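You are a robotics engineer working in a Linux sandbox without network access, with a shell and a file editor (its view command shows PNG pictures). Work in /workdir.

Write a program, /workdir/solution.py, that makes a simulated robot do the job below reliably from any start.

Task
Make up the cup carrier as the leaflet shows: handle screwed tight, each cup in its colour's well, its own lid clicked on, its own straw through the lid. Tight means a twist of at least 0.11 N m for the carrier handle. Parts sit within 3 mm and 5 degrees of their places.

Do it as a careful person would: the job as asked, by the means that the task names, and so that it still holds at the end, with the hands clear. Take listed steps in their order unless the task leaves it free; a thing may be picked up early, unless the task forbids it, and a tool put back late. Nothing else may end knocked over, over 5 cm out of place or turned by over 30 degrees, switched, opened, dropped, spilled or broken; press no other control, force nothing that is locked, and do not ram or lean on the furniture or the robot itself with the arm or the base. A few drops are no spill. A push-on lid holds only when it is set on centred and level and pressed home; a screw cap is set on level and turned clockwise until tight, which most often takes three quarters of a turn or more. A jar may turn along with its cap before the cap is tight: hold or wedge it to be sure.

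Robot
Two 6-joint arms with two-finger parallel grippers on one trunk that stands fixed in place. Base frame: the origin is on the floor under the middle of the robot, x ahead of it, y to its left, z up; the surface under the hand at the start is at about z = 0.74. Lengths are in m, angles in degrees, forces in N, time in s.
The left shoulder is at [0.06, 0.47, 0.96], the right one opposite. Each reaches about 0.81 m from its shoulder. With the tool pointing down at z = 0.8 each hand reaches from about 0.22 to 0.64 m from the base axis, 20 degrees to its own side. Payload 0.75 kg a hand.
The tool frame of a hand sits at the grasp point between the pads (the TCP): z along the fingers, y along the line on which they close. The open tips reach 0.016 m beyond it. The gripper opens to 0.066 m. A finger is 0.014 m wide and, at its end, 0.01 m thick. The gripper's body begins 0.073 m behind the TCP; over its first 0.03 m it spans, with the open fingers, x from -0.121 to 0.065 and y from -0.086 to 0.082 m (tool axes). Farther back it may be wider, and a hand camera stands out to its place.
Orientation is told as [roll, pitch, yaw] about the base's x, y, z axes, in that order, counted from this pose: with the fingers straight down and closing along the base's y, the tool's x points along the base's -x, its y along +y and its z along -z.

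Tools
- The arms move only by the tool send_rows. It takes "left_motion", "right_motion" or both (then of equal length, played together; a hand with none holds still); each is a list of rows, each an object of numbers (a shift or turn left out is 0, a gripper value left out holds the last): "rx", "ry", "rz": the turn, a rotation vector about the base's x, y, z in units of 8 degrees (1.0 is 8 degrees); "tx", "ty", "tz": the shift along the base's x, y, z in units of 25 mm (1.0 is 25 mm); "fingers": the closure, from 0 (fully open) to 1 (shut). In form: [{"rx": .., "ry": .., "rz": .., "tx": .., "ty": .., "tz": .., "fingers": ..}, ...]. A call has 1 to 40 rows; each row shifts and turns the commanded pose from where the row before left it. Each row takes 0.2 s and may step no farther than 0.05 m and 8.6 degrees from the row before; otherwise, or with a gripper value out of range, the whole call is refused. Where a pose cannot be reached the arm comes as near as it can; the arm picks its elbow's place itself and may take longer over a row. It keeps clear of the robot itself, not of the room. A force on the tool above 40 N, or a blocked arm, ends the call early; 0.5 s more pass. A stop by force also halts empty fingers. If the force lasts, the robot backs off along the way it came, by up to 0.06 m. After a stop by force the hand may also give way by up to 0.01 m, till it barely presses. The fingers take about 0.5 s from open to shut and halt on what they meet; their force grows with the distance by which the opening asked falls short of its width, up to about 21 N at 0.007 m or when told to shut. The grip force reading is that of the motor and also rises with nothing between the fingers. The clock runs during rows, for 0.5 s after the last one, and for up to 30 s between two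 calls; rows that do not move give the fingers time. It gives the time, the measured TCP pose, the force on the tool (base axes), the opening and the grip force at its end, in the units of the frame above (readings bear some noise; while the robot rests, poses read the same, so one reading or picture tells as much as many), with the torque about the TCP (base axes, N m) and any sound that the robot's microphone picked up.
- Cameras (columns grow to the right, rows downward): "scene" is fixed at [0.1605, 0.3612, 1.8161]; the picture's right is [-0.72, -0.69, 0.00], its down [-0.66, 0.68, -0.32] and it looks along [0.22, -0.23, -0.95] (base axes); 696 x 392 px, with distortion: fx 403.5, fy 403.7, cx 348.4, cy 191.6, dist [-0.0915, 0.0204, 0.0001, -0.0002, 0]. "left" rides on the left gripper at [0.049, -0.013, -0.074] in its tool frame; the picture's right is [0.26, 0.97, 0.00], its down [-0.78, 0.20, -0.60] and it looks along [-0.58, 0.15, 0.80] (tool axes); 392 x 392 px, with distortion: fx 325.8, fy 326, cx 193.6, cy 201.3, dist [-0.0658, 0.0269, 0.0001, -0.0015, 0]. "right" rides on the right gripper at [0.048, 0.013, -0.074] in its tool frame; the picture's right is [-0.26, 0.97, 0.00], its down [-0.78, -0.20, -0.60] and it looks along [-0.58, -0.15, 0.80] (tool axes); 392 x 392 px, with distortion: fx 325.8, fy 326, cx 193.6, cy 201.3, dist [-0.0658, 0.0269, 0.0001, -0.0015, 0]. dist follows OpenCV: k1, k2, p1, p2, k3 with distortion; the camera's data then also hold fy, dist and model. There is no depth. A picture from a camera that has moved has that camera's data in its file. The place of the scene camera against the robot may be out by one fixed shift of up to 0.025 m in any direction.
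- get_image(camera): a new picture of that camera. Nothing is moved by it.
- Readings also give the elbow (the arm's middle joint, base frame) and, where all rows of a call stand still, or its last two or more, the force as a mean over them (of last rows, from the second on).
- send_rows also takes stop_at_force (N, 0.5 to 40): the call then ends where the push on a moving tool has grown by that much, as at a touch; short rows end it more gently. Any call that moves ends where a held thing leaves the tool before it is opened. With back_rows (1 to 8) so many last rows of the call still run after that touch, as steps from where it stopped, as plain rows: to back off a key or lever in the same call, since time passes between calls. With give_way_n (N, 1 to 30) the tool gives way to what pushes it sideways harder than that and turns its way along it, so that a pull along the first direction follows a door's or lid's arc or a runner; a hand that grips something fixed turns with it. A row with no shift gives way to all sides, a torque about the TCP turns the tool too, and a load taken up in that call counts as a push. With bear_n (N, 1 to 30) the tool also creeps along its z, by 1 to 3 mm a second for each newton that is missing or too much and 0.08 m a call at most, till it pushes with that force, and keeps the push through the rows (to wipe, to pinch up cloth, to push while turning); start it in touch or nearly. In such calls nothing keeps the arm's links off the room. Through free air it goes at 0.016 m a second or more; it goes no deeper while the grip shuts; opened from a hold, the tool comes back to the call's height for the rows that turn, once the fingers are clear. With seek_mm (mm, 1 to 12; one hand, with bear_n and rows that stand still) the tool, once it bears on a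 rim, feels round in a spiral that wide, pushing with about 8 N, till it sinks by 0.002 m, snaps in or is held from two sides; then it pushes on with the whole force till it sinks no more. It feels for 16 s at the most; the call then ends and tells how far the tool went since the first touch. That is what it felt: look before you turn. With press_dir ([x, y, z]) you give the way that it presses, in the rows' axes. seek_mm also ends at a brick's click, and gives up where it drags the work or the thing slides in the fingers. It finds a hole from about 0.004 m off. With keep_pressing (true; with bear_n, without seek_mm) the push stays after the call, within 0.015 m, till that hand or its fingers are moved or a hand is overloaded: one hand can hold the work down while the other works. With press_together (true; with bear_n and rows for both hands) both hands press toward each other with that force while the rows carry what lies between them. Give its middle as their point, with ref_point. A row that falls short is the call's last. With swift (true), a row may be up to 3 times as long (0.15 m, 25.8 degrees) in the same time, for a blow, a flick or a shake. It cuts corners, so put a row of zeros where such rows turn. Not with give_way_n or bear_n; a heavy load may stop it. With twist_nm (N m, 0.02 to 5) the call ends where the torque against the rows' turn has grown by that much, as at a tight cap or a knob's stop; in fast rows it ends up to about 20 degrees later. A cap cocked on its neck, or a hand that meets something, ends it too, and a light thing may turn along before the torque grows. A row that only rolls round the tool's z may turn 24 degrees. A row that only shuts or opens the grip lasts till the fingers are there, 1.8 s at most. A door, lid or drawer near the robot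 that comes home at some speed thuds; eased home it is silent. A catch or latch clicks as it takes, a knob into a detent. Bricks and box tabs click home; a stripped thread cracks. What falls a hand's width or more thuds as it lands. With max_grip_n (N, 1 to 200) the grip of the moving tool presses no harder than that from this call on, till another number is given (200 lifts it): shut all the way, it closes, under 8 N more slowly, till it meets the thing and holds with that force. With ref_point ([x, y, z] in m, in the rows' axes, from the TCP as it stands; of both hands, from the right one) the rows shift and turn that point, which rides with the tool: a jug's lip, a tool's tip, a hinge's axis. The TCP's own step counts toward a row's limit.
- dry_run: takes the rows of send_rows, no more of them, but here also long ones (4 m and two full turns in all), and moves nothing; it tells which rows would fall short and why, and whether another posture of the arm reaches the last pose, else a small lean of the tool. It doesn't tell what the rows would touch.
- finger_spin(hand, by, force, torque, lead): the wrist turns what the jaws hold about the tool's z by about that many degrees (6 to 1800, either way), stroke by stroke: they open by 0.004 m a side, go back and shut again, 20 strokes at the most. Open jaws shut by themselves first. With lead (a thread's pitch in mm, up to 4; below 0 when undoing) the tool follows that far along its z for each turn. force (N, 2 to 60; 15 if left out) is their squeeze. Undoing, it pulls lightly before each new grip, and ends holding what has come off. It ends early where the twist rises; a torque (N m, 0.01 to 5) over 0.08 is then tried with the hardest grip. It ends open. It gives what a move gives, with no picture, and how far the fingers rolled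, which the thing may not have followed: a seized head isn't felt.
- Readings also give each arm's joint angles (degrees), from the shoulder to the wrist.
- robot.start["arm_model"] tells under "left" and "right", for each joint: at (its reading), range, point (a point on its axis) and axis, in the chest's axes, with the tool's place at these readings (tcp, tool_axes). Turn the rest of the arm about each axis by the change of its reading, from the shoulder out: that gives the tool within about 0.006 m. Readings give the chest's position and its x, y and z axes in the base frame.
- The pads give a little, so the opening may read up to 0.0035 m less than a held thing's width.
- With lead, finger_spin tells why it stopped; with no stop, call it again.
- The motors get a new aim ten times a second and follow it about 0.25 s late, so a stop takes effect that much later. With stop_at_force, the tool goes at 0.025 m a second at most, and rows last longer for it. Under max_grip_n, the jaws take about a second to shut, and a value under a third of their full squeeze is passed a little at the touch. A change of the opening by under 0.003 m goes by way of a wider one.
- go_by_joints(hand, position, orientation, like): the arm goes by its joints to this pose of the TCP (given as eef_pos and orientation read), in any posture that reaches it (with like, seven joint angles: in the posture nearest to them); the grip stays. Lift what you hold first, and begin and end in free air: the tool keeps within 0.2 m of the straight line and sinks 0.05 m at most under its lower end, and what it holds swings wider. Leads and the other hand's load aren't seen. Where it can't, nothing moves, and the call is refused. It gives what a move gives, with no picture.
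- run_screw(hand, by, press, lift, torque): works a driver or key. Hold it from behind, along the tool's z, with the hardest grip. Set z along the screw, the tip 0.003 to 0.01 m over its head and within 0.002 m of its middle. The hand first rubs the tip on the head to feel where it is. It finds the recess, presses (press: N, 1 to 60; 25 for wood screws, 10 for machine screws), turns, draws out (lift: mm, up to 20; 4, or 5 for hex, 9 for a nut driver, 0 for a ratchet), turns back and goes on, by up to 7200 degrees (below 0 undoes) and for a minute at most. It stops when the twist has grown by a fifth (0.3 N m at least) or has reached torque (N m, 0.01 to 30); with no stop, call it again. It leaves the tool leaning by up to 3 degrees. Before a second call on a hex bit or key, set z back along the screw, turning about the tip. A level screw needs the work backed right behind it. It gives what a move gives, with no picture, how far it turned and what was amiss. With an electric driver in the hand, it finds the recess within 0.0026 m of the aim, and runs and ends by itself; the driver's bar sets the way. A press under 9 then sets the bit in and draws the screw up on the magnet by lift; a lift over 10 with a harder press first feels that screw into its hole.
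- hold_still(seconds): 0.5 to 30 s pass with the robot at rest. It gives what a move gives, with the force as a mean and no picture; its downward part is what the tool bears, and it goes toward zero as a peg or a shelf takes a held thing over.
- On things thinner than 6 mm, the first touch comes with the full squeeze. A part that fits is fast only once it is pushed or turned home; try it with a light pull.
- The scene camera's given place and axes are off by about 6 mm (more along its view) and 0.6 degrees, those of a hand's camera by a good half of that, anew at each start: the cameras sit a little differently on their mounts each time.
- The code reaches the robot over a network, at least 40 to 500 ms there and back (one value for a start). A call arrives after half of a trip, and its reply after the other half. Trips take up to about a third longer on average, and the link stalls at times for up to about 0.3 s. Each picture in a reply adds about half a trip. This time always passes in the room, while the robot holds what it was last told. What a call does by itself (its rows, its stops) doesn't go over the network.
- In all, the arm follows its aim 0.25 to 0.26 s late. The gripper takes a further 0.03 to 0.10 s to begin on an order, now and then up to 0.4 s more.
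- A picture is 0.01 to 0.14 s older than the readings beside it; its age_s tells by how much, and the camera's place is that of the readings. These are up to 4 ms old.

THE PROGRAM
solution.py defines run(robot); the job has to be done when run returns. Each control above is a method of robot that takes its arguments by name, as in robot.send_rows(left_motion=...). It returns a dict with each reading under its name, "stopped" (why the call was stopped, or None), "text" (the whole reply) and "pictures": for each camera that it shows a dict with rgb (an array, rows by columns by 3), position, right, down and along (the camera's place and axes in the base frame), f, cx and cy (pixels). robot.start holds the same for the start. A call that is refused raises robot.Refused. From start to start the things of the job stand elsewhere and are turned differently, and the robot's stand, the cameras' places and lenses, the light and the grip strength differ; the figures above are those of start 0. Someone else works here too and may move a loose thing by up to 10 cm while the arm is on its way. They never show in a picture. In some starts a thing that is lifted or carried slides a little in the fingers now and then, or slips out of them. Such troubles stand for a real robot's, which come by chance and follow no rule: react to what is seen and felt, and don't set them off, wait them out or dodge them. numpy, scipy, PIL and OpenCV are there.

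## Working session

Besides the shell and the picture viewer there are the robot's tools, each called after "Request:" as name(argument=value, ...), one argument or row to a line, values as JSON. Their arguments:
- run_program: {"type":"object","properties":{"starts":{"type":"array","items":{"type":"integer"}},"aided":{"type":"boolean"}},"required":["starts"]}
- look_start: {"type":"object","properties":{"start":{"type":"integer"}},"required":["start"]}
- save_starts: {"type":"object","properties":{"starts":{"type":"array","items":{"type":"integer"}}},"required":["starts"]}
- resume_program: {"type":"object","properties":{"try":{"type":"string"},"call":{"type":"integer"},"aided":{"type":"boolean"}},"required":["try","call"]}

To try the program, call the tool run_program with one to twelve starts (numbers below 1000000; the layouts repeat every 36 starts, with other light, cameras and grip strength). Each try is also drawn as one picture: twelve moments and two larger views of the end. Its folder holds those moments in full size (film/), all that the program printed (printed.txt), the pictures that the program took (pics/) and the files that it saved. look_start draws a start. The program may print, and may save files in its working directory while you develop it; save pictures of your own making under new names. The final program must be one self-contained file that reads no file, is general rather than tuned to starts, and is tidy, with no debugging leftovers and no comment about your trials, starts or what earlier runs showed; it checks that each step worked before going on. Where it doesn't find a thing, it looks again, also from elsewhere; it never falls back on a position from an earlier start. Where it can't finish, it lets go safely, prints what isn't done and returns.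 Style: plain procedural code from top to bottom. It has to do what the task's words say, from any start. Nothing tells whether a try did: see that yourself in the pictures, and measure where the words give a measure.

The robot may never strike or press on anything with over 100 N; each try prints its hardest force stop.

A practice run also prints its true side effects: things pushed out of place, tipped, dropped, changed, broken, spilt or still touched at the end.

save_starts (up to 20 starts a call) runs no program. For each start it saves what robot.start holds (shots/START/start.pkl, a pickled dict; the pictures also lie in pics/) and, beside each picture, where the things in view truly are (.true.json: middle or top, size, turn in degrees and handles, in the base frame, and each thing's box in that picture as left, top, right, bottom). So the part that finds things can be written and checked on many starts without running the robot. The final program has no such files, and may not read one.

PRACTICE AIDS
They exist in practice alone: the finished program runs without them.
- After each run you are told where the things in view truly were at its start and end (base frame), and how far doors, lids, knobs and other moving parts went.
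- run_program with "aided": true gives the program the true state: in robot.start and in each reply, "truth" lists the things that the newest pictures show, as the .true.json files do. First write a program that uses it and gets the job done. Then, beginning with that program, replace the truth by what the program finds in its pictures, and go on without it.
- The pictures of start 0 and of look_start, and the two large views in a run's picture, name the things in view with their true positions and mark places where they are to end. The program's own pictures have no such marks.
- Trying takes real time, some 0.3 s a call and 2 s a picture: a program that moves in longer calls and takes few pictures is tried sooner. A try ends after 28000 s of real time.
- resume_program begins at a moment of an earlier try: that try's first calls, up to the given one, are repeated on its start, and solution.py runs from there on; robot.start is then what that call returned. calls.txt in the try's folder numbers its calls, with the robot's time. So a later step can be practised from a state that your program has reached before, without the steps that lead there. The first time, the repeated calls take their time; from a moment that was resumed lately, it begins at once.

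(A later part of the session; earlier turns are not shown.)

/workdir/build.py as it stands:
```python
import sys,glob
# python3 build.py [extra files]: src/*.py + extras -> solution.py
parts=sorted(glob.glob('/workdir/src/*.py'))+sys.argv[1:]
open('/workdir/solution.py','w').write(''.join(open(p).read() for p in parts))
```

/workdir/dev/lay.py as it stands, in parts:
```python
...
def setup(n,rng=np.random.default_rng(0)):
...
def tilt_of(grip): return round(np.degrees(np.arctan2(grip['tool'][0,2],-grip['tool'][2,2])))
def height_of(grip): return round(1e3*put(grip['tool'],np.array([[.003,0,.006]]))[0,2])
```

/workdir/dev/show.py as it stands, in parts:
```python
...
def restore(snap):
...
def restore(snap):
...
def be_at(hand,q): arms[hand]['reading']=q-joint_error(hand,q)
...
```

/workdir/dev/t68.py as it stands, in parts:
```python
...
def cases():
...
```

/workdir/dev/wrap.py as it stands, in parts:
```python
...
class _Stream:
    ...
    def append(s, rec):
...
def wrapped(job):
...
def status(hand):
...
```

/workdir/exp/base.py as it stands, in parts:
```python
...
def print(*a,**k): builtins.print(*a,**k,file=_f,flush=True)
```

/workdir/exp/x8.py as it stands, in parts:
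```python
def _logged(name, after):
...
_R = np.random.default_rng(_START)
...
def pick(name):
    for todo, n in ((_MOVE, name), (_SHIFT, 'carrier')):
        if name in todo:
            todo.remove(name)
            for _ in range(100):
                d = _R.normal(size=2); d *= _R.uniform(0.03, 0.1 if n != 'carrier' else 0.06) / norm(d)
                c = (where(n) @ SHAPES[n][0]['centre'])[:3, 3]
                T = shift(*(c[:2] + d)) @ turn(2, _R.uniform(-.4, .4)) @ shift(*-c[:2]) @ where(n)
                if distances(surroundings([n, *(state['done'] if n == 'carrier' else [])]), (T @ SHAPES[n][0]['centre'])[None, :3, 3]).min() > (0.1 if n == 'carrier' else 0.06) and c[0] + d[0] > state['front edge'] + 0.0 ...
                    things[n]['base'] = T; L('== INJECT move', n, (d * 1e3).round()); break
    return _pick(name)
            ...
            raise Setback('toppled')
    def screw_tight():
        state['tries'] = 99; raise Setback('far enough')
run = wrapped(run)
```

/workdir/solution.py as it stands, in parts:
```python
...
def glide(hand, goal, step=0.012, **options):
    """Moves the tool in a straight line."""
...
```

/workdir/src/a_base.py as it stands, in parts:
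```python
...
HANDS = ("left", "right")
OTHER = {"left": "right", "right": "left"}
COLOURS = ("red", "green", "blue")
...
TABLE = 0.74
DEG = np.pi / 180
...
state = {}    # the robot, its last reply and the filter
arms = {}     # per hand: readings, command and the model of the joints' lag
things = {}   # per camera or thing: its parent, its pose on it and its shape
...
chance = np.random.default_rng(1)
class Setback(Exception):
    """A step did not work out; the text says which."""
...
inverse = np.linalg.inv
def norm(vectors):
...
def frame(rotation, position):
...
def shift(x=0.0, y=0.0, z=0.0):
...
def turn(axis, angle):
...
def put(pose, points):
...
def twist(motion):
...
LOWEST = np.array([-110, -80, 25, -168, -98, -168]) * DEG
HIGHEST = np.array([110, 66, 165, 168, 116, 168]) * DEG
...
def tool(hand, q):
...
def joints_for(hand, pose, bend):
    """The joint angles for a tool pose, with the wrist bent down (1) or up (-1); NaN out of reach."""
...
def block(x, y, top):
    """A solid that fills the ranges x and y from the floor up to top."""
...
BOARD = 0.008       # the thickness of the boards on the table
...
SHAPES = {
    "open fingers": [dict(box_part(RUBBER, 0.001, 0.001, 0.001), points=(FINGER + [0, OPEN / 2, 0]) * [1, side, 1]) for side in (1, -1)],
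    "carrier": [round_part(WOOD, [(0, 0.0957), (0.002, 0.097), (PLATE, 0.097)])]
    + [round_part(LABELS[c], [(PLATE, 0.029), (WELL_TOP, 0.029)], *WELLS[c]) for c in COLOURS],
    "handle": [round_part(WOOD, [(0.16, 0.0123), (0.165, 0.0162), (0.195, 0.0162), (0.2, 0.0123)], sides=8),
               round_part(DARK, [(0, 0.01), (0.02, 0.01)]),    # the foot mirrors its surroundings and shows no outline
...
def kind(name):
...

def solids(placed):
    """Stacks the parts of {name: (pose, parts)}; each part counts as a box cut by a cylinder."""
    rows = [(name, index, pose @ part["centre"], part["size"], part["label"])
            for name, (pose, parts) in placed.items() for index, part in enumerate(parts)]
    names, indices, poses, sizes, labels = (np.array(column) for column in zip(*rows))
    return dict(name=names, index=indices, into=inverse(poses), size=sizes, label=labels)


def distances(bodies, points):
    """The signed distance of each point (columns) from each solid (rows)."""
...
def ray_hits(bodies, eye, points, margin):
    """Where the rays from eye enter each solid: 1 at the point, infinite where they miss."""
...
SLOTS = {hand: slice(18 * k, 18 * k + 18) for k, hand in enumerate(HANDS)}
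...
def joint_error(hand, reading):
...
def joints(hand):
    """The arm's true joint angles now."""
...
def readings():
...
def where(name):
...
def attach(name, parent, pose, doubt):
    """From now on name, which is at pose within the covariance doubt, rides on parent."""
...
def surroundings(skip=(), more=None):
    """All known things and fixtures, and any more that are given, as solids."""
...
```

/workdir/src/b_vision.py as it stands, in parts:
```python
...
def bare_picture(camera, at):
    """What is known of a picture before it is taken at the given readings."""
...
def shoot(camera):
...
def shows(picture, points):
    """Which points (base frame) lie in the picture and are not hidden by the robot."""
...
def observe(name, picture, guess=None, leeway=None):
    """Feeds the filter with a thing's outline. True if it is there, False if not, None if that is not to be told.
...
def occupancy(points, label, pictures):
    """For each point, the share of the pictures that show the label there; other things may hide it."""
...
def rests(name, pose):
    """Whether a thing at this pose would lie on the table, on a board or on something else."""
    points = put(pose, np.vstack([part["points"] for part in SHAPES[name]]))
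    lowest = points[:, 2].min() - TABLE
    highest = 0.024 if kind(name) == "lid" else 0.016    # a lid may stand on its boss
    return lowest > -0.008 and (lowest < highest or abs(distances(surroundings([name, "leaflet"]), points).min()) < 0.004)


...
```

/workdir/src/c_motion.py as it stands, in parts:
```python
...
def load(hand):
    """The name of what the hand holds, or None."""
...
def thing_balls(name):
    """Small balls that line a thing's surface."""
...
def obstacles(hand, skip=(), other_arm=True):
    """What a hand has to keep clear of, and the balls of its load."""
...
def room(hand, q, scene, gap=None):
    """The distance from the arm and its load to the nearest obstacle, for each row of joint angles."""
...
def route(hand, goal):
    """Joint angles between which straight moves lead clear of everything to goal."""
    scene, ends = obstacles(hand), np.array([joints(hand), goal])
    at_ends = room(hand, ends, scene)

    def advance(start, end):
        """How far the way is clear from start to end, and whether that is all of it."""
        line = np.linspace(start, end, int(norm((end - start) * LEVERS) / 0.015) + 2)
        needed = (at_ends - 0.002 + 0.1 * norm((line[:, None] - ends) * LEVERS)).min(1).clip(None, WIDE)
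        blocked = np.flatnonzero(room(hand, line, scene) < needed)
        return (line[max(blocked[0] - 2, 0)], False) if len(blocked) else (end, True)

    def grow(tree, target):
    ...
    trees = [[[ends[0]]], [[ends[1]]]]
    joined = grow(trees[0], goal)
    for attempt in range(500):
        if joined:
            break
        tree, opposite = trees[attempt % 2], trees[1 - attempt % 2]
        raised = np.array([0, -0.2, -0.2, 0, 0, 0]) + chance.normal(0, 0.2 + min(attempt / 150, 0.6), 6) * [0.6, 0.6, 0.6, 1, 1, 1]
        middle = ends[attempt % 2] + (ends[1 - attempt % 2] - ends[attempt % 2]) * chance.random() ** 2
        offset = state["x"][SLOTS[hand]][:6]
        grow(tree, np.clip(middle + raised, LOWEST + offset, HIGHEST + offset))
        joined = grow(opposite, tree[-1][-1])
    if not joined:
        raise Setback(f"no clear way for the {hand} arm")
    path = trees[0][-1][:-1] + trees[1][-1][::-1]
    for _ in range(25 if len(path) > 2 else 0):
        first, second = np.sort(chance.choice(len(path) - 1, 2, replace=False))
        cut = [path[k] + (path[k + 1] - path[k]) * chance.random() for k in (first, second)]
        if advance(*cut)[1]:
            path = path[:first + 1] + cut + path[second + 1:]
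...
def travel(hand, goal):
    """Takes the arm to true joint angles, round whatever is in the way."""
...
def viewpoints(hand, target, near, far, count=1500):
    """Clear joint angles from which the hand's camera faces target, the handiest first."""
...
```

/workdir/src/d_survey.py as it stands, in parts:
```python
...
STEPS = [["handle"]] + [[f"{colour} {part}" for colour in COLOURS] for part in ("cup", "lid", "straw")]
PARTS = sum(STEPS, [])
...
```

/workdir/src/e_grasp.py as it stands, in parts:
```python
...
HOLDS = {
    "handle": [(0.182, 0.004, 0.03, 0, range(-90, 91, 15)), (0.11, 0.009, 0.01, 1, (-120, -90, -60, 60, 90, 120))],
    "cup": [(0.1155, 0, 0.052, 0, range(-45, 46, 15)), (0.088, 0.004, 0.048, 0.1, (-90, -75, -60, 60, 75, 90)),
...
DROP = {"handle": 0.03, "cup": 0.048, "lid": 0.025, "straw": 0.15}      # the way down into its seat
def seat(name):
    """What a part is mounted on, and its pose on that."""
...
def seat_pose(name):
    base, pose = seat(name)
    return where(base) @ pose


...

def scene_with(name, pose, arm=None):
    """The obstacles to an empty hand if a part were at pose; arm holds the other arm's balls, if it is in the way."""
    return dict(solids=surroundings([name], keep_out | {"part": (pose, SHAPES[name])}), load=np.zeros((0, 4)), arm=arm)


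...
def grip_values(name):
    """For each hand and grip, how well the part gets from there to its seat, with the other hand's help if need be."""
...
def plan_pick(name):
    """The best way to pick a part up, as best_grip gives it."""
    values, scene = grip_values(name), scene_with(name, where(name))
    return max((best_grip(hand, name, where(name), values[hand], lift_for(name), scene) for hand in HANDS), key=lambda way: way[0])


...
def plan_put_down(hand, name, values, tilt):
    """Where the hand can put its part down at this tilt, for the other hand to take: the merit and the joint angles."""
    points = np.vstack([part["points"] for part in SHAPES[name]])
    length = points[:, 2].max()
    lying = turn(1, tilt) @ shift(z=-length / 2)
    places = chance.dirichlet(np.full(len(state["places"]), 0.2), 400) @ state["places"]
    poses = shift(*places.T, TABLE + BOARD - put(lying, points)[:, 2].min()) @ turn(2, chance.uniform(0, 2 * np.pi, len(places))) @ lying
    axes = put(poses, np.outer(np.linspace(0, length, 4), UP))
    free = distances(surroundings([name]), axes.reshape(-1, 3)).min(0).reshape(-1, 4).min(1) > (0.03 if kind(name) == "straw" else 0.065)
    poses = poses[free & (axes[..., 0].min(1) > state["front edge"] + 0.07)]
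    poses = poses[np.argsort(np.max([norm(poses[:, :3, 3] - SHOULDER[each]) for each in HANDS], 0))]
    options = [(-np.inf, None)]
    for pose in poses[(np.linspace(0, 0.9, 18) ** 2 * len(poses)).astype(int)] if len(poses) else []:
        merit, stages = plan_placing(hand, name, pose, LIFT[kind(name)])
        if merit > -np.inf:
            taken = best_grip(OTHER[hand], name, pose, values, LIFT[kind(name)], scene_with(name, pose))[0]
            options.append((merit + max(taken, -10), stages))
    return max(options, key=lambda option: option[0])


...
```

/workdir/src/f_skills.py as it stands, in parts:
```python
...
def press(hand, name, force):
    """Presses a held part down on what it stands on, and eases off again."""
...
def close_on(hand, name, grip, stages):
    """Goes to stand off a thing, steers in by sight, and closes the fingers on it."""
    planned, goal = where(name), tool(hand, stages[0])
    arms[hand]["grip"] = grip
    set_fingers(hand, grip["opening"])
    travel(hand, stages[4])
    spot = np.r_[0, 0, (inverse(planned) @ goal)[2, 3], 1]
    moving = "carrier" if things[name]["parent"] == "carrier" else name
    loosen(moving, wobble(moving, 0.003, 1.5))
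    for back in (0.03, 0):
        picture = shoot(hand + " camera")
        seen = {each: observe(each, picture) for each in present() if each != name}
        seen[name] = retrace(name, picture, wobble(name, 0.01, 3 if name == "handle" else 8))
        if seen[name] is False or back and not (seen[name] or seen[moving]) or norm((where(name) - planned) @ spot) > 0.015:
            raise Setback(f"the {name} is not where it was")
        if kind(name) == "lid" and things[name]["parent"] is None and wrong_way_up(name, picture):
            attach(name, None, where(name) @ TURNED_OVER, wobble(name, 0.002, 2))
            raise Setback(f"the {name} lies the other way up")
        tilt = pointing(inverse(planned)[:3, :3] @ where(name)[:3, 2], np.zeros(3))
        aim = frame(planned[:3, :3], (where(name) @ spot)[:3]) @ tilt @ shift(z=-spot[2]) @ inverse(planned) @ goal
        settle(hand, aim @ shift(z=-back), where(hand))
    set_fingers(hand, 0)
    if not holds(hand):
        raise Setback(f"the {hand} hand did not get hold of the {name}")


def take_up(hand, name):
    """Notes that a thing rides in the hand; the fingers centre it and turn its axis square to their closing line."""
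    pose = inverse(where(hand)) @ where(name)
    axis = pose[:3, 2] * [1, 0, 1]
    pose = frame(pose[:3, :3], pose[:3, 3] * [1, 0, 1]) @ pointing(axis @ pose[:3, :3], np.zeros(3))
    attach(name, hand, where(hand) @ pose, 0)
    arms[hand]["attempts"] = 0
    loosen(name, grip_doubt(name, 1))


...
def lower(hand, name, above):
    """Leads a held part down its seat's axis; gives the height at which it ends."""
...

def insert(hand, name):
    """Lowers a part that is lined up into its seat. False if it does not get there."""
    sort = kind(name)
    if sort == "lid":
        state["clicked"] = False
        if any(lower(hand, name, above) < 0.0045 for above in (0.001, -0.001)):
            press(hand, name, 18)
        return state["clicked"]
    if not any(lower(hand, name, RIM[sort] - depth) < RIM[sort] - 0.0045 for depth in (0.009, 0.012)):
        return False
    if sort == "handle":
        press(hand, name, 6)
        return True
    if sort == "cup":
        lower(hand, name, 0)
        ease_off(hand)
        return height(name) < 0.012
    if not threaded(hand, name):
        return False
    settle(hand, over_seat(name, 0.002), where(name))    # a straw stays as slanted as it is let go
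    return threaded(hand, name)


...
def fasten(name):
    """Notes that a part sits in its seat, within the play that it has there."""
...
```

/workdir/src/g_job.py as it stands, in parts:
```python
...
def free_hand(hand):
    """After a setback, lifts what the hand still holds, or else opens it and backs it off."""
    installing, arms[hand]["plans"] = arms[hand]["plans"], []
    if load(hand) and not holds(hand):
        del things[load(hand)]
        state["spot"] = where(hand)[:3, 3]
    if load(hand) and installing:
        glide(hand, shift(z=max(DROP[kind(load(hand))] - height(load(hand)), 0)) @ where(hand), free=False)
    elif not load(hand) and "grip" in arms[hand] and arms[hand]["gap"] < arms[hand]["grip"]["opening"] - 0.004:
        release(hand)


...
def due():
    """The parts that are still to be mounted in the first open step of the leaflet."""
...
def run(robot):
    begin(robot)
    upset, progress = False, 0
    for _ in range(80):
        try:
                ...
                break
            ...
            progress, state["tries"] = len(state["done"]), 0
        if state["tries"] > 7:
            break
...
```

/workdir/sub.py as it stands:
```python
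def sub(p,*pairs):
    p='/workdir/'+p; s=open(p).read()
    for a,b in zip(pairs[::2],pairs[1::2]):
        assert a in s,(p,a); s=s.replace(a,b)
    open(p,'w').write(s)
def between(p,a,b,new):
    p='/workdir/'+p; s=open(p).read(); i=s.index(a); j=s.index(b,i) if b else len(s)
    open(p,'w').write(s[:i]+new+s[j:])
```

```bash
cd /workdir; python3 - <<'E'
import sys; sys.path.insert(0,'/workdir')
from sub import *
sub('src/e_grasp.py', "    return where(base) @ pose\n", "    return (where(base) if base in things else seat_pose(base)) @ pose\n")
sub('src/f_skills.py',
'''    arms[hand]["attempts"] = 0
''','''    arms[hand]["attempts"], state["clicked"] = 0, False
''',
'''def insert(hand, name):
''','''def under_lid(name, picture):
    """Points just under a lifted lid at which a picture shows nothing of its colour, unless its cup has come along."""
    angles = np.arange(120) * 2.4
    points = put(where(name), np.c_[0.022 * np.cos(angles), 0.022 * np.sin(angles), np.linspace(-0.016, -0.003, len(angles))])
    bodies = surroundings()
    hits = ray_hits(bodies, picture["pose"][:3, 3], points, 0.002)
    alike = bodies["label"][:, None] == SHAPES[name][0]["label"]
    return points[shows(picture, points) & (hits > np.where(alike, 100, 1)).all(0)]


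def holds_fast(hand, name):
    """Tries a lid that was not heard to click with a light pull: whether the other hand's camera shows its cup coming along."""
    viewer = OTHER[hand]
    lower(hand, name, DROP["lid"])
    views = viewpoints(viewer, where(name)[:3, 3], 0.15, 0.3, 4000)[:100]
    counts = [len(under_lid(name, bare_picture(viewer + " camera", readings() | {viewer: q - joint_error(viewer, q)}))) for q in views]
    if not any(counts):
        return False
    travel(viewer, views[np.argmax(counts)])
    picture = shoot(viewer + " camera")
    observe(name, picture)
    points = under_lid(name, picture)
    return len(points) > 5 and (occupancy(points, SHAPES[name][0]["label"], [picture]) > 0).mean() > 0.7


def push_on(hand, name):
    """Presses a lid onto its cup, if it gets down onto the rim."""
    if any(lower(hand, name, above) < 0.0045 for above in (0.001, -0.001)):
        press(hand, name, 18)


def insert(hand, name):
''',
'''        state["clicked"] = False
        if any(lower(hand, name, above) < 0.0045 for above in (0.001, -0.001)):
            press(hand, name, 18)
        return state["clicked"]
''','''        push_on(hand, name)
        if not state["clicked"] and (holds_fast(hand, name) or state["clicked"]):
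            state["clicked"] = True
            push_on(hand, name)
        return state["clicked"]
''')
sub('src/g_job.py',
'''    if load(hand) and installing:
''','''    if load(hand) and kind(load(hand)) == "lid" and state["clicked"]:
        state["done"].add(load(hand))
        fasten(load(hand))
    if load(hand) and installing:
''', 'state["tries"] > 7', 'state["tries"] > 11', 'range(80)', 'range(100)')
E
grep -n '"tries"' src/*.py | cut -c1-170
cat > dev/t71.py <<'E'
"random resting places of dropped parts: can they be picked, and is there a way in and out"
from lay import *
import sys
rng=np.random.default_rng(int(sys.argv[1])); cases=[]
t0=time.time()
while time.time()-t0<float(sys.argv[2]):
    n=rng.integers(36); setup(n); state['front edge']=state['places'][:,0].min()-.07
    if not all(p in things for p in PARTS): continue
    for h in HANDS: be_at(h,np.array([5,-35,115,0,85,0])*DEG)
    k=rng.integers(0,10); name=PARTS[k]
    for p in PARTS[:k]: attach(p,seat(p)[0],seat_pose(p),0); state['done'].add(p)
    pts=np.vstack([p['points'] for p in SHAPES[name]])
    for _ in range(100):
        c=where('carrier')[:2,3]+rng.normal(size=2)*[.07,.14]
        L=turn(2,rng.uniform(0,7))@turn(1,0 if kind(name)=='lid' else np.pi/2)@shift(z=-pts[:,2].max()/2)
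        T=shift(*c,TABLE+.004-put(L,pts)[:,2].min())@L
        things[name]['base']=T; d=distances(surroundings([name]),put(T,thing_balls(name)[:,:3])).min()
        if .004<d<.03 and c[0]>state['front edge']+.03: break
    merit,hand,grip,st=plan_pick(name)
    if merit==-np.inf: print(name,'no plan'); continue
    arms[hand]['gap']=grip['opening']; r=[]
    def attempt(goal):
        t=time.time()
        try: route(hand,goal); ok=True
        except Setback: ok=False
        if not ok or time.time()-t>3: cases.append((copy.deepcopy(dict(state={k:v for k,v in state.items() if k not in('robot','reply')},arms=arms,things=things,fixtures=fixtures,keep_out=keep_out)),hand,goal))
        r.append((ok,round(time.time()-t,1)))
    attempt(st[4]); be_at(hand,st[0]); arms[hand]['gap']=grip['width']; attach(name,hand,T,0); be_at(hand,st[2])
    attempt(np.array([5,-35,115,0,85,0])*DEG)
    print(name,hand,round(merit,1),r,flush=True)
pickle.dump(cases,open(f'/workdir/dev/tight{sys.argv[1]}.pkl','wb'))
E
python3 build.py; cd dev; (OMP_NUM_THREADS=1 python3 t71.py 1 240 > /tmp/t1.txt 2>&1 & OMP_NUM_THREADS=1 python3 t71.py 2 240 > /tmp/t2.txt 2>&1; wait); cat /tmp/t1.txt /tmp/t2.txt | wc -l; cat /tmp/t1.txt /tmp/t2.txt | grep "no plan" | awk '{print $(NF-2)}' | sort | uniq -c; cat /tmp/t1.txt /tmp/t2.txt | grep -v "no plan" | awk '{print ($1=="handle")?$1:$2}' | sort | uniq -c; grep -h "False\|Error" /tmp/t1.txt /tmp/t2.txt
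```

```text
src/d_survey.py:16:                  "front edge": 0, "clicked": False, "screwed": 0, "tight": False, "tries": 0, "done": set()})
src/e_grasp.py:108:            merits += values[index] + chance.normal(0, 0.15 * state["tries"], len(merits))
src/e_grasp.py:144:    merits += chance.normal(0, 0.15 * state["tries"], len(merits)) - 0.1 * np.nan_to_num(norm((q[:, 2] - joints(hand)) * LEVERS))
src/e_grasp.py:205:                    options.append((worth + chance.normal(0, 0.04 * state["tries"]), hand, grip, q[first], angle))
src/g_job.py:76:        if merit > -1.5 - state["tries"]:
src/g_job.py:78:    state["tries"] += 1
src/g_job.py:150:            upset, state["tries"] = True, state["tries"] + 1
src/g_job.py:152:            progress, state["tries"] = len(state["done"]), 0
src/g_job.py:153:        if state["tries"] > 11:
420
     15 cup
      3 handle
     27 lid
     26 straw
    112 cup
     38 handle
     99 lid
    100 straw
handle right -0.2 [(True, 0.0), (False, 9.6)]
green cup right -4.5 [(True, 0.0), (False, 10.0)]
blue cup right -6.3 [(True, 0.7), (False, 12.5)]
red cup right -1.2 [(True, 0.0), (False, 11.9)]
```

```bash
cd /workdir; cat > dev/t72.py <<'E'
from lay import *
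cases=sum((pickle.load(open(f'/workdir/dev/tight{k}.pkl','rb')) for k in (1,2)),[])
for snap,hand,goal in cases:
    restore(snap); r=[]
    for _ in range(3):
        t=time.time()
        try: c=route(hand,goal); ok=len(c)
        except Setback: ok=False
        r.append((ok,round(time.time()-t,1)))
    print(load(hand),hand,room(hand,np.array([joints(hand),goal]),obstacles(hand)),r,flush=True)
E
python3 - <<'E'
import sys; sys.path.insert(0,'/workdir')
from sub import *
sub('src/c_motion.py',
'''    at_ends = room(hand, ends, scene)
''','''    at_ends, widening = room(hand, ends, scene), 0.1
''',
'at_ends - 0.002 + 0.1 * norm(', 'at_ends - 0.002 + widening * norm(',
'''        offset = state["x"][SLOTS[hand]][:6]
        grow(tree, np.clip(middle + raised, LOWEST + offset, HIGHEST + offset))
''','''        target, offset = middle + raised, state["x"][SLOTS[hand]][:6]
        if attempt > 100 and attempt % 4 < 2:    # the way out of a narrow place is narrow, and mostly leads straight up
            node, widening = tree[int(len(tree) * chance.random() ** 0.5)][-1], 10 / attempt
            pose = shift(*chance.normal([0, 0, 0.04], [0.015, 0.015, 0.03])) @ tool(hand, node) @ twist(chance.normal(0, [0] * 3 + [0.1] * 3))
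            target = np.nan_to_num(joints_for(hand, pose, np.sign(node[4])))
        grow(tree, np.clip(target, LOWEST + offset, HIGHEST + offset))
''')
E
python3 build.py; cd dev; OMP_NUM_THREADS=1 timeout 500 python3 t72.py
```

```text
handle right [0.004 0.038] [(6, 4.0), (5, 3.8), (6, 4.0)]
blue lid right [ 0.011 -0.036] [(4, 1.1), (4, 1.2), (3, 1.6)]
green cup right [ 0.004 -0.056] [(4, 2.8), (3, 2.6), (3, 2.7)]
blue cup right [-0.003 -0.019] [(4, 5.7), (3, 4.5), (4, 4.3)]
blue cup right [0.024 0.011] [(5, 1.9), (6, 2.8), (5, 1.9)]
blue cup left [ 0.02  -0.013] [(4, 1.5), (3, 0.9), (4, 0.4)]
red cup right [0.008 0.038] [(4, 2.3), (4, 2.6), (4, 3.2)]
```

```bash
cd /workdir; python3 - <<'E'
import sys; sys.path.insert(0,'/workdir')
from sub import *
sub('exp/x8.py', 'run = wrapped(run)', '''_logged('holds_fast', lambda r, h, n: '%s -> %s' % (n, bool(r)))
_under = under_lid
def under_lid(name, picture):
    p = _under(name, picture)
    if 'rgb' in picture: L('== under_lid', len(p), (occupancy(p, SHAPES[name][0]['label'], [picture]) > 0).mean() if len(p) else None)
    return p
_settle = settle
def settle(hand, goal, key):
    try: _settle(hand, goal, key)
    except Setback:
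        L('== BLOCKED miss', (where(hand) - goal)[:3, 3] * 1e3, 'in tool', (inverse(goal) @ where(hand))[:3, 3] * 1e3, 'tool z', goal[:3, 2], 'y', goal[:3, 1], 'at', goal[:3, 3] * 1e3, status(hand)); raise
if 5000 <= _START < 6000:
    _cols = list(_R.permutation(COLOURS))
    STEPS[:] = [[c + ' cup' for c in _cols], [c + ' lid' for c in _cols]]
    _note, _push, _shy = note, push_on, [c + ' lid' for c in _cols]
    def note(reply):
        was = state['clicked']; _note(reply); state['clicked'] = was; return reply
    def push_on(hand, name):
        if name in _shy: _shy.remove(name); L('== INJECT shy'); lower(hand, name, 0.008)
        else: _push(hand, name)
    _work = work
    def work():
        return bool(due()) and _work()
run = wrapped(run)''')
E
python3 build.py dev/wrap.py exp/x8.py
```

```text
(no output)
```

Request:
run_program(
  starts=[143,5009,5016],
  aided=true,
)

```text
start 143: the program ran to its end; ended at 1466 s after 611 calls; force stops 0; side effects: none; picture: runs/038_start143/film.png
truly, at the start (base frame, m): cup carrier middle [0.476, 0.026, 0.763], turned -107.0 degrees; juice cup middle [0.412, 0.386, 0.807], turned 58.0 degrees; cup straw middle [0.485, -0.23, 0.835], turned -90.0 degrees; juice cup middle [0.58, 0.411, 0.807], turned 74.0 degrees; cup straw middle [0.575, -0.165, 0.835], turned -90.0 degrees; juice cup middle [0.56, 0.33, 0.807], turned -161.0 degrees; cup straw middle [0.485, -0.16, 0.835], turned -90.0 degrees; carrier handle middle [0.606, -0.307, 0.848], turned -177.0 degrees; cup lid middle [0.583, 0.207, 0.759], turned 90.0 degrees; cup lid middle [0.448, -0.38, 0.755], turned 17.0 degrees; cup lid middle [0.342, -0.378, 0.755], turned 102.0 degrees; lid board middle [0.475, -0.235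, 0.764], turned -90.0 degrees; cup board middle [0.477, 0.292, 0.744], turned -88.0 degrees; carrier leaflet middle [0.76, 0.03, 0.873], turned -90.0 degrees
truly, at the end (base frame, m): cup carrier middle [0.481, 0.03, 0.763], turned -170.0 degrees; juice cup middle [0.529, 0.071, 0.813], turned 133.0 degrees; cup straw middle [0.528, 0.071, 0.846], turned 89.0 degrees; juice cup middle [0.422, 0.051, 0.813], turned 55.0 degrees; cup straw middle [0.421, 0.052, 0.846], turned 99.0 degrees; juice cup middle [0.493, -0.031, 0.813], turned -64.0 degrees; cup straw middle [0.493, -0.031, 0.845], turned 17.0 degrees; carrier handle middle [0.481, 0.03, 0.854], turned 111.0 degrees; cup lid middle [0.529, 0.071, 0.876], turned -26.0 degrees; cup lid middle [0.422, 0.051, 0.876], turned 9.0 degrees; cup lid middle [0.493, -0.031, 0.876], turned 36.0 degrees
The carrier is made up.

start 5009: the program ran to its end; ended at 1103 s after 362 calls; force stops 0; side effects: none; picture: runs/038_start5009/film.png
truly, at the start (base frame, m): cup carrier middle [0.486, 0.134, 0.763], turned 116.0 degrees; juice cup middle [0.605, 0.588, 0.778], turned 1.0 degrees; cup straw middle [0.485, -0.13, 0.835], turned -90.0 degrees; juice cup middle [0.43, 0.419, 0.807], turned 90.0 degrees; cup straw middle [0.575, -0.065, 0.835], turned -90.0 degrees; juice cup middle [0.428, 0.337, 0.807], turned -71.0 degrees; cup straw middle [0.485, -0.06, 0.835], turned -90.0 degrees; carrier handle middle [0.541, -0.093, 0.848], turned -93.0 degrees; cup lid middle [0.539, 0.41, 0.759], turned -174.0 degrees; cup lid middle [0.328, -0.28, 0.755], turned 125.0 degrees; cup lid middle [0.425, -0.11, 0.759], turned 34.0 degrees
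truly, at the end (base frame, m): cup carrier middle [0.486, 0.134, 0.763], turned 116.0 degrees; juice cup middle [0.538, 0.098, 0.813], turned -29.0 degrees; cup straw middle [0.485, -0.13, 0.835], turned -90.0 degrees; juice cup middle [0.492, 0.196, 0.813], turned -143.0 degrees; cup straw middle [0.575, -0.065, 0.835], turned -90.0 degrees; juice cup middle [0.43, 0.108, 0.813], turned 47.0 degrees; cup straw middle [0.485, -0.06, 0.835], turned -90.0 degrees; carrier handle middle [0.541, -0.093, 0.848], turned -93.0 degrees; cup lid middle [0.538, 0.098, 0.876], turned -168.0 degrees; cup lid middle [0.492, 0.196, 0.876], turned 94.0 degrees; cup lid middle [0.43, 0.108, 0.876], turned 96.0 degrees; cup board middle [0.45, 0.403, 0.744], turned -89.0 degrees
Setback: the right arm was stopped: stopped in row 13 (right hand): the held thing left the tool; the commanded pose is now the measured one
Not done: handle, red straw, green straw, blue straw

start 5016: the program ran to its end; ended at 800 s after 298 calls; force stops 0; side effects: none; picture: runs/038_start5016/film.png
truly, at the start (base frame, m): cup carrier middle [0.429, 0.232, 0.763], turned -84.0 degrees; juice cup middle [0.758, 0.491, 0.799], turned -12.0 degrees; cup straw middle [0.49, -0.025, 0.835], turned -91.0 degrees; juice cup middle [0.536, 0.428, 0.807], turned 18.0 degrees; cup straw middle [0.581, 0.039, 0.835], turned -91.0 degrees; juice cup middle [0.577, 0.578, 0.807], turned -53.0 degrees; cup straw middle [0.491, 0.045, 0.835], turned -91.0 degrees; carrier handle middle [0.441, 0.079, 0.848], turned -98.0 degrees; cup lid middle [0.362, 0.406, 0.759], turned 26.0 degrees; cup lid middle [0.561, -0.165, 0.756], turned -51.0 degrees; cup lid middle [0.378, -0.175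, 0.755], turned 151.0 degrees; lid board middle [0.48, -0.03, 0.764], turned -91.0 degrees; cup board middle [0.486, 0.485, 0.744], turned -89.0 degrees
truly, at the end (base frame, m): cup carrier middle [0.429, 0.232, 0.763], turned -84.0 degrees; juice cup middle [0.394, 0.284, 0.813], turned -90.0 degrees; cup straw middle [0.49, -0.025, 0.835], turned -91.0 degrees; juice cup middle [0.405, 0.176, 0.813], turned -11.0 degrees; cup straw middle [0.581, 0.039, 0.835], turned -91.0 degrees; juice cup middle [0.491, 0.237, 0.813], turned -89.0 degrees; cup straw middle [0.491, 0.045, 0.835], turned -91.0 degrees; carrier handle middle [0.441, 0.079, 0.848], turned -98.0 degrees; cup lid middle [0.394, 0.284, 0.876], turned 25.0 degrees; cup lid middle [0.405, 0.176, 0.876], turned 11.0 degrees; cup lid middle [0.491, 0.237, 0.876], turned 66.0 degrees; cup board middle [0.486, 0.485, 0.744], turned -89.0 degrees
Not done: handle, red straw, green straw, blue straw
```

```bash
cd /workdir; grep -h "under_lid\|holds_fast\|SETBACK\|HEARD\|BLOCKED\|Error" runs/038_start50*/log.txt runs/038_start143/log.txt | cut -c1-160; tail -qn1 runs/038_*/log.txt
```

```text
[207 903s] == under_lid 71 0.0
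[207 903s] == holds_fast red lid -> False
[216 940s] HEARD snap
[220 960s] == under_lid 84 1.0
[220 960s] == holds_fast red lid -> True
[253 1101s] == under_lid 109 0.0
[253 1101s] == holds_fast blue lid -> False
[262 1141s] HEARD snap
[266 1165s] == under_lid 104 1.0
[266 1165s] == holds_fast blue lid -> True
[284 1226s] == SETBACK in put_down the right arm was stopped: stopped in row 13 (right hand): the held thing left the tool; the commanded pose is now the measur
[340 1432s] == under_lid 111 0.0
[340 1432s] == holds_fast green lid -> False
[349 1471s] HEARD snap
[353 1498s] == under_lid 107 1.0
[353 1498s] == holds_fast green lid -> True
[161 641s] == under_lid 110 0.0
[161 641s] == holds_fast red lid -> False
[171 680s] HEARD snap
[175 702s] == under_lid 110 1.0
[175 702s] == holds_fast red lid -> True
[225 878s] == under_lid 94 0.0
[225 878s] == holds_fast blue lid -> False
[234 915s] HEARD snap
[238 929s] == under_lid 48 1.0
[238 929s] == holds_fast blue lid -> True
[270 1038s] == under_lid 83 0.012048192771084338
[270 1038s] == holds_fast green lid -> False
[285 1115s] HEARD snap
[289 1136s] == under_lid 120 1.0
[289 1136s] == holds_fast green lid -> True
[381 1209s] HEARD snap
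[427 1391s] HEARD snap
[455 1507s] HEARD snap
[612 1939s] peak MB 196 cpu 302.674199122
[363 1532s] peak MB 200 cpu 229.662778275
[299 1168s] peak MB 201 cpu 188.36074062
```

```bash
cd /workdir; grep -c SETBACK runs/036*/log.txt | tr '\n' ' '; grep -h -B9 "SETBACK.*\(in the way\|did not get\)" runs/036*/log.txt | grep -v "obs right \(red\|green\|blue\|carrier\)" | cut -c1-230 | head -50
```

```text
runs/036_start4000/log.txt:8 runs/036_start4003/log.txt:8 runs/036_start4006/log.txt:8 runs/036_start4009/log.txt:2 runs/036_start4012/log.txt:2 runs/036_start4015/log.txt:8 runs/036_start4018/log.txt:8 runs/036_start4021/log.txt:8 runs/036_start4024/log.txt:2 runs/036_start4027/log.txt:2 [90 641s]   move right 4 err [ 0.6  -0.13  1.17] dq [-0.08 -0.08 -0.18  0.33  0.21 -0.61] q [ 46.  36.  95. -40.  41.  -8.] F [-1.1, -1.0, 0.8]
[91 644s]     obs right handle True 0.76/92 [ 484.6 -181.3  765.4] err [-8.4  3.7  4.4] tilt 93.2/89 yaw 1.0 age 0
[92 649s]   move right 4 err [-1.64  2.27  1.71] dq [ 0.29 -0.22 -0.    0.29  0.15 -0.25] q [ 45.  40.  92. -42.  39.  -7.] F [1.8, 1.8, -0.7]
[93 653s]   move right 1 err [-0.18  1.78  1.55] dq [ 0.16 -0.15 -0.02 -0.08 -0.06  0.18] q [ 45.  40.  92. -42.  39.  -6.] F [-1.3, -0.2, 0.0]
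[94 658s]   move right 1 err [-0.03  1.72  1.35] dq [ 0.09 -0.13 -0.08  0.17 -0.11 -0.06] q [ 45.  40.  92. -42.  39.  -6.] F [1.3, 1.0, 0.9]
[95 664s]   move right 1 err [-0.57  1.32  1.62] dq [ 0.16 -0.12 -0.18  0.3   0.34 -0.06] q [ 45.  40.  92. -42.  39.  -6.] F [1.5, 1.5, -1.2]
[96 667s]   fingers 0 right gap 0.0 grip 22.2 F [-0.1, 1.0, 1.4] T [-0.19, -0.01, -0.04]
[96 667s] == SETBACK in close_on the right hand did not get hold of the handle
--
[114 755s]     obs right handle True 0.60/66 [ 491.2 -186.5  766.3] err [-9.8  0.5  4.3] tilt 91.3/88 yaw 169.0 age 0
[115 759s]   move right 5 err [ 0.3  -0.05 -0.91] dq [ 0.01  0.23 -0.24  0.14  0.22 -0.09] q [ 48.  36.  99. -57.  39.  11.] F [1.3, 1.9, -1.4]
[116 761s]     obs right handle True 0.88/90 [ 500.8 -183.6  759.6] err [-0.2  3.4 -2.4] tilt 88.5/88 yaw 169.0 age 0
[117 768s]   move right 5 err [-1.11  5.82  8.79] dq [ 0.71 -0.88 -0.18  0.37  0.67 -1.53] q [ 45.  40.  98. -64.  31.  12.] F [-8.8, -2.6, 10.9]
[118 774s]   move right 2 err [-1.26  5.94  8.92] dq [ 0.65 -0.98  0.    0.18  0.35 -1.3 ] q [ 45.  39.  98. -64.  31.  13.] F [-6.8, -0.6, 9.9]
[118 774s] == SETBACK in close_on something is in the way of the right hand
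--
[135 874s]     obs right handle True 0.72/71 [ 502.8 -180.7  761.5] err [-5.2  2.3 -0.5] tilt 89.7/88 yaw 169.0 age 0
[136 878s]   move right 5 err [-0.17 -2.17 -1.31] dq [-0.16 -0.02  0.4  -0.45 -0.23  0.66] q [ 47.  37.  98. -59.  36.  12.] F [0.1, 0.1, 0.0]
[137 880s]   move right 1 err [-0.22  0.27  0.14] dq [ 0.04 -0.05  0.11 -0.24 -0.09  0.47] q [ 47.  37.  98. -58.  36.  12.] F [-0.1, 0.1, -0.1]
[138 883s]     obs right handle True 0.82/89 [ 510.6 -177.6  756.9] err [ 2.6  5.4 -5.1] tilt 87.7/88 yaw 169.0 age 0
[139 891s]   move right 5 err [-0.24  8.98 11.55] dq [ 0.79 -1.04 -0.39  0.32  0.38 -0.73] q [ 44.  41.  95. -63.  29.  12.] F [-3.9, 0.1, 8.3]
[140 897s]   move right 2 err [-0.42  9.03 11.35] dq [ 0.78 -1.09 -0.14 -0.38  0.08  0.04] q [ 44.  41.  95. -64.  29.  13.] F [-1.9, 3.0, 9.4]
[140 897s] == SETBACK in close_on something is in the way of the right hand
--
[169 1072s]     obs right handle True 0.62/74 [ 514.6 -175.   758.8] err [-2.4  1.  -2.2] tilt 87.7/88 yaw 167.0 age 0
[170 1076s]   move right 5 err [-0.   -1.16  0.93] dq [-0.1  -0.23  0.24 -0.04 -0.05 -0.13] q [ 46.  38.  97. -60.  34.  13.] F [0.0, 0.5, -1.6]
[171 1079s]     obs right handle True 0.72/91 [ 515.  -174.5  758.6] err [-2.   1.5 -2.4] tilt 87.7/88 yaw 167.0 age 0
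[172 1084s]   move right 4 err [-1.17  4.36  9.6 ] dq [ 0.47 -1.19  0.35 -0.11  0.16 -1.12] q [ 45.  42.  93. -62.  33.  13.] F [-12.4, -8.3, 12.3]
[173 1090s]   move right 2 err [-0.69  4.41  9.72] dq [ 0.49 -1.08  0.05  0.26  0.47 -1.04] q [ 45.  42.  92. -61.  33.  13.] F [-8.6, -3.6, 13.6]
[173 1090s] == SETBACK in close_on something is in the way of the right hand
```

```bash
cd /workdir; sed -n '/^def block/,/^$/p' src/a_base.py; cp solution.py /tmp/before_floor.py; python3 - <<'E'
import sys; sys.path.insert(0,'/workdir')
from sub import *
sub('src/e_grasp.py',
'''def scene_with(name, pose, arm=None):
    """The obstacles to an empty hand if a part were at pose; arm holds the other arm's balls, if it is in the way."""
    return dict(solids=surroundings([name], keep_out | {"part": (pose, SHAPES[name])}), load=np.zeros((0, 4)), arm=arm)
''','''def scene_with(name, pose, arm=None, ground=TABLE):
    """The obstacles to an empty hand if a part were at pose; arm holds the other arm's balls, if it is in the way."""
    more = {"part": (pose, SHAPES[name]), "board": block((0.2, 2), (-2, 2), ground)}
    return dict(solids=surroundings([name], keep_out | more), load=np.zeros((0, 4)), arm=arm)
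''',
'''    values, scene = grip_values(name), scene_with(name, where(name))
''','''    lowest = put(where(name), surface(name))[:, 2].min()
    values, scene = grip_values(name), scene_with(name, where(name), ground=min(lowest, TABLE + BOARD))
''',
'''    points = np.vstack([part["points"] for part in SHAPES[name]])
''','''    points = surface(name)
''', '(0.11, 0.009, 0.01, 1,', '(0.11, 0.008, 0.01, 1,')
sub('src/b_vision.py', '''put(pose, np.vstack([part["points"] for part in SHAPES[name]]))''', 'put(pose, surface(name))')
sub('src/a_base.py', 'def solids(placed):', '''def surface(name):
    """The corner points of all parts of a thing, in its own frame."""
    return np.vstack([part["points"] for part in SHAPES[name]])


def solids(placed):''')
sub('src/f_skills.py',
'''        settle(hand, aim @ shift(z=-back), where(hand))
''','''        if name == "handle" and not back and aim[2, 3] < TABLE + 0.05:    # a fingertip that lands on a board slides in as they close
            glide(hand, aim, free=False)
        else:
            settle(hand, aim @ shift(z=-back), where(hand))
''')
E
grep -n '"points"\] for' src/*.py; grep -n "surface" src/*.py | head
cat > dev/t73.py <<'E'
from lay import *
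out={}
for n in range(36):
    setup(n,np.random.default_rng(n))
    if not all(p in things for p in PARTS): print(n,'incomplete'); continue
    state['front edge']=state['places'][:,0].min()-.07
    for h in HANDS: be_at(h,np.array([5,-35,115,0,85,0])*DEG)
    for name in PARTS[:7]:
        m,h,g,q=plan_pick(name); out[n,name]=(round(m,1),h,g and height_of(g),g and tilt_of(g))
        attach(name,seat(name)[0],seat_pose(name),0); state['done'].add(name)
pickle.dump(out,open(sys.argv[1],'wb'))
E
python3 build.py; cp solution.py /tmp/new.py; cd dev; mkdir -p /tmp/old; cp /workdir/final_v1.py /tmp/old/solution.py; sed "s#sys.path.insert(0,'/workdir')#sys.path.insert(0,'/workdir'); sys.path.insert(0,'/tmp/old')#" show.py > /tmp/old/show.py; cp lay.py mock.py t73.py /tmp/old/; (OMP_NUM_THREADS=1 python3 t73.py /tmp/new.pkl > /tmp/t1.txt 2>&1 & cd /tmp/old; OMP_NUM_THREADS=1 python3 t73.py /tmp/old.pkl > /tmp/t2.txt 2>&1; wait); tail -n3 /tmp/t1.txt /tmp/t2.txt; python3 - <<'E'
import pickle
a,b=[pickle.load(open(f'/tmp/{k}.pkl','rb')) for k in('old','new')]
print(len(a),len(b))
for k in a:
    if a[k][1:]!=b[k][1:] or abs(a[k][0]-b[k][0])>.35: print(k,a[k],b[k])
E
```

```text
def block(x, y, top):
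    """A solid that fills the ranges x and y from the floor up to top."""
    return shift(np.mean(x), np.mean(y)), [box_part(DARK, np.ptp(x), np.ptp(y), top)]

src/a_base.py:235:    return np.vstack([part["points"] for part in SHAPES[name]])
src/a_base.py:233:def surface(name):
src/b_vision.py:13:    """The logarithm of red and blue over green on the picture's white surfaces."""
src/b_vision.py:423:    points = put(pose, surface(name))
src/c_motion.py:150:    """Small balls that line a thing's surface."""
src/e_grasp.py:117:    lowest = put(where(name), surface(name))[:, 2].min()
src/e_grasp.py:152:    points = surface(name)
==> /tmp/t1.txt <==
2 incomplete
22 incomplete

==> /tmp/t2.txt <==
2 incomplete
22 incomplete
238 238
```

```bash
cd /workdir; python3 - <<'E'
import sys; sys.path.insert(0,'/workdir')
from sub import *
sub('exp/x8.py', '''    def screw_tight():
''', '''    _look4, _looks = look_again, []
    def look_again(spot):
        _looks.append(1)
        if len(_looks) > 4: state['tries'] = 99; raise Setback('enough looks')
        _look4(spot)
    def screw_tight():
''')
E
python3 build.py dev/wrap.py exp/x8.py; rm -rf runs/038*/rec*.stream runs/035*/rec*.stream; df -h /workdir | tail -1
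```

```text
/dev/vda        252G  5.9G   76G   8% /
```

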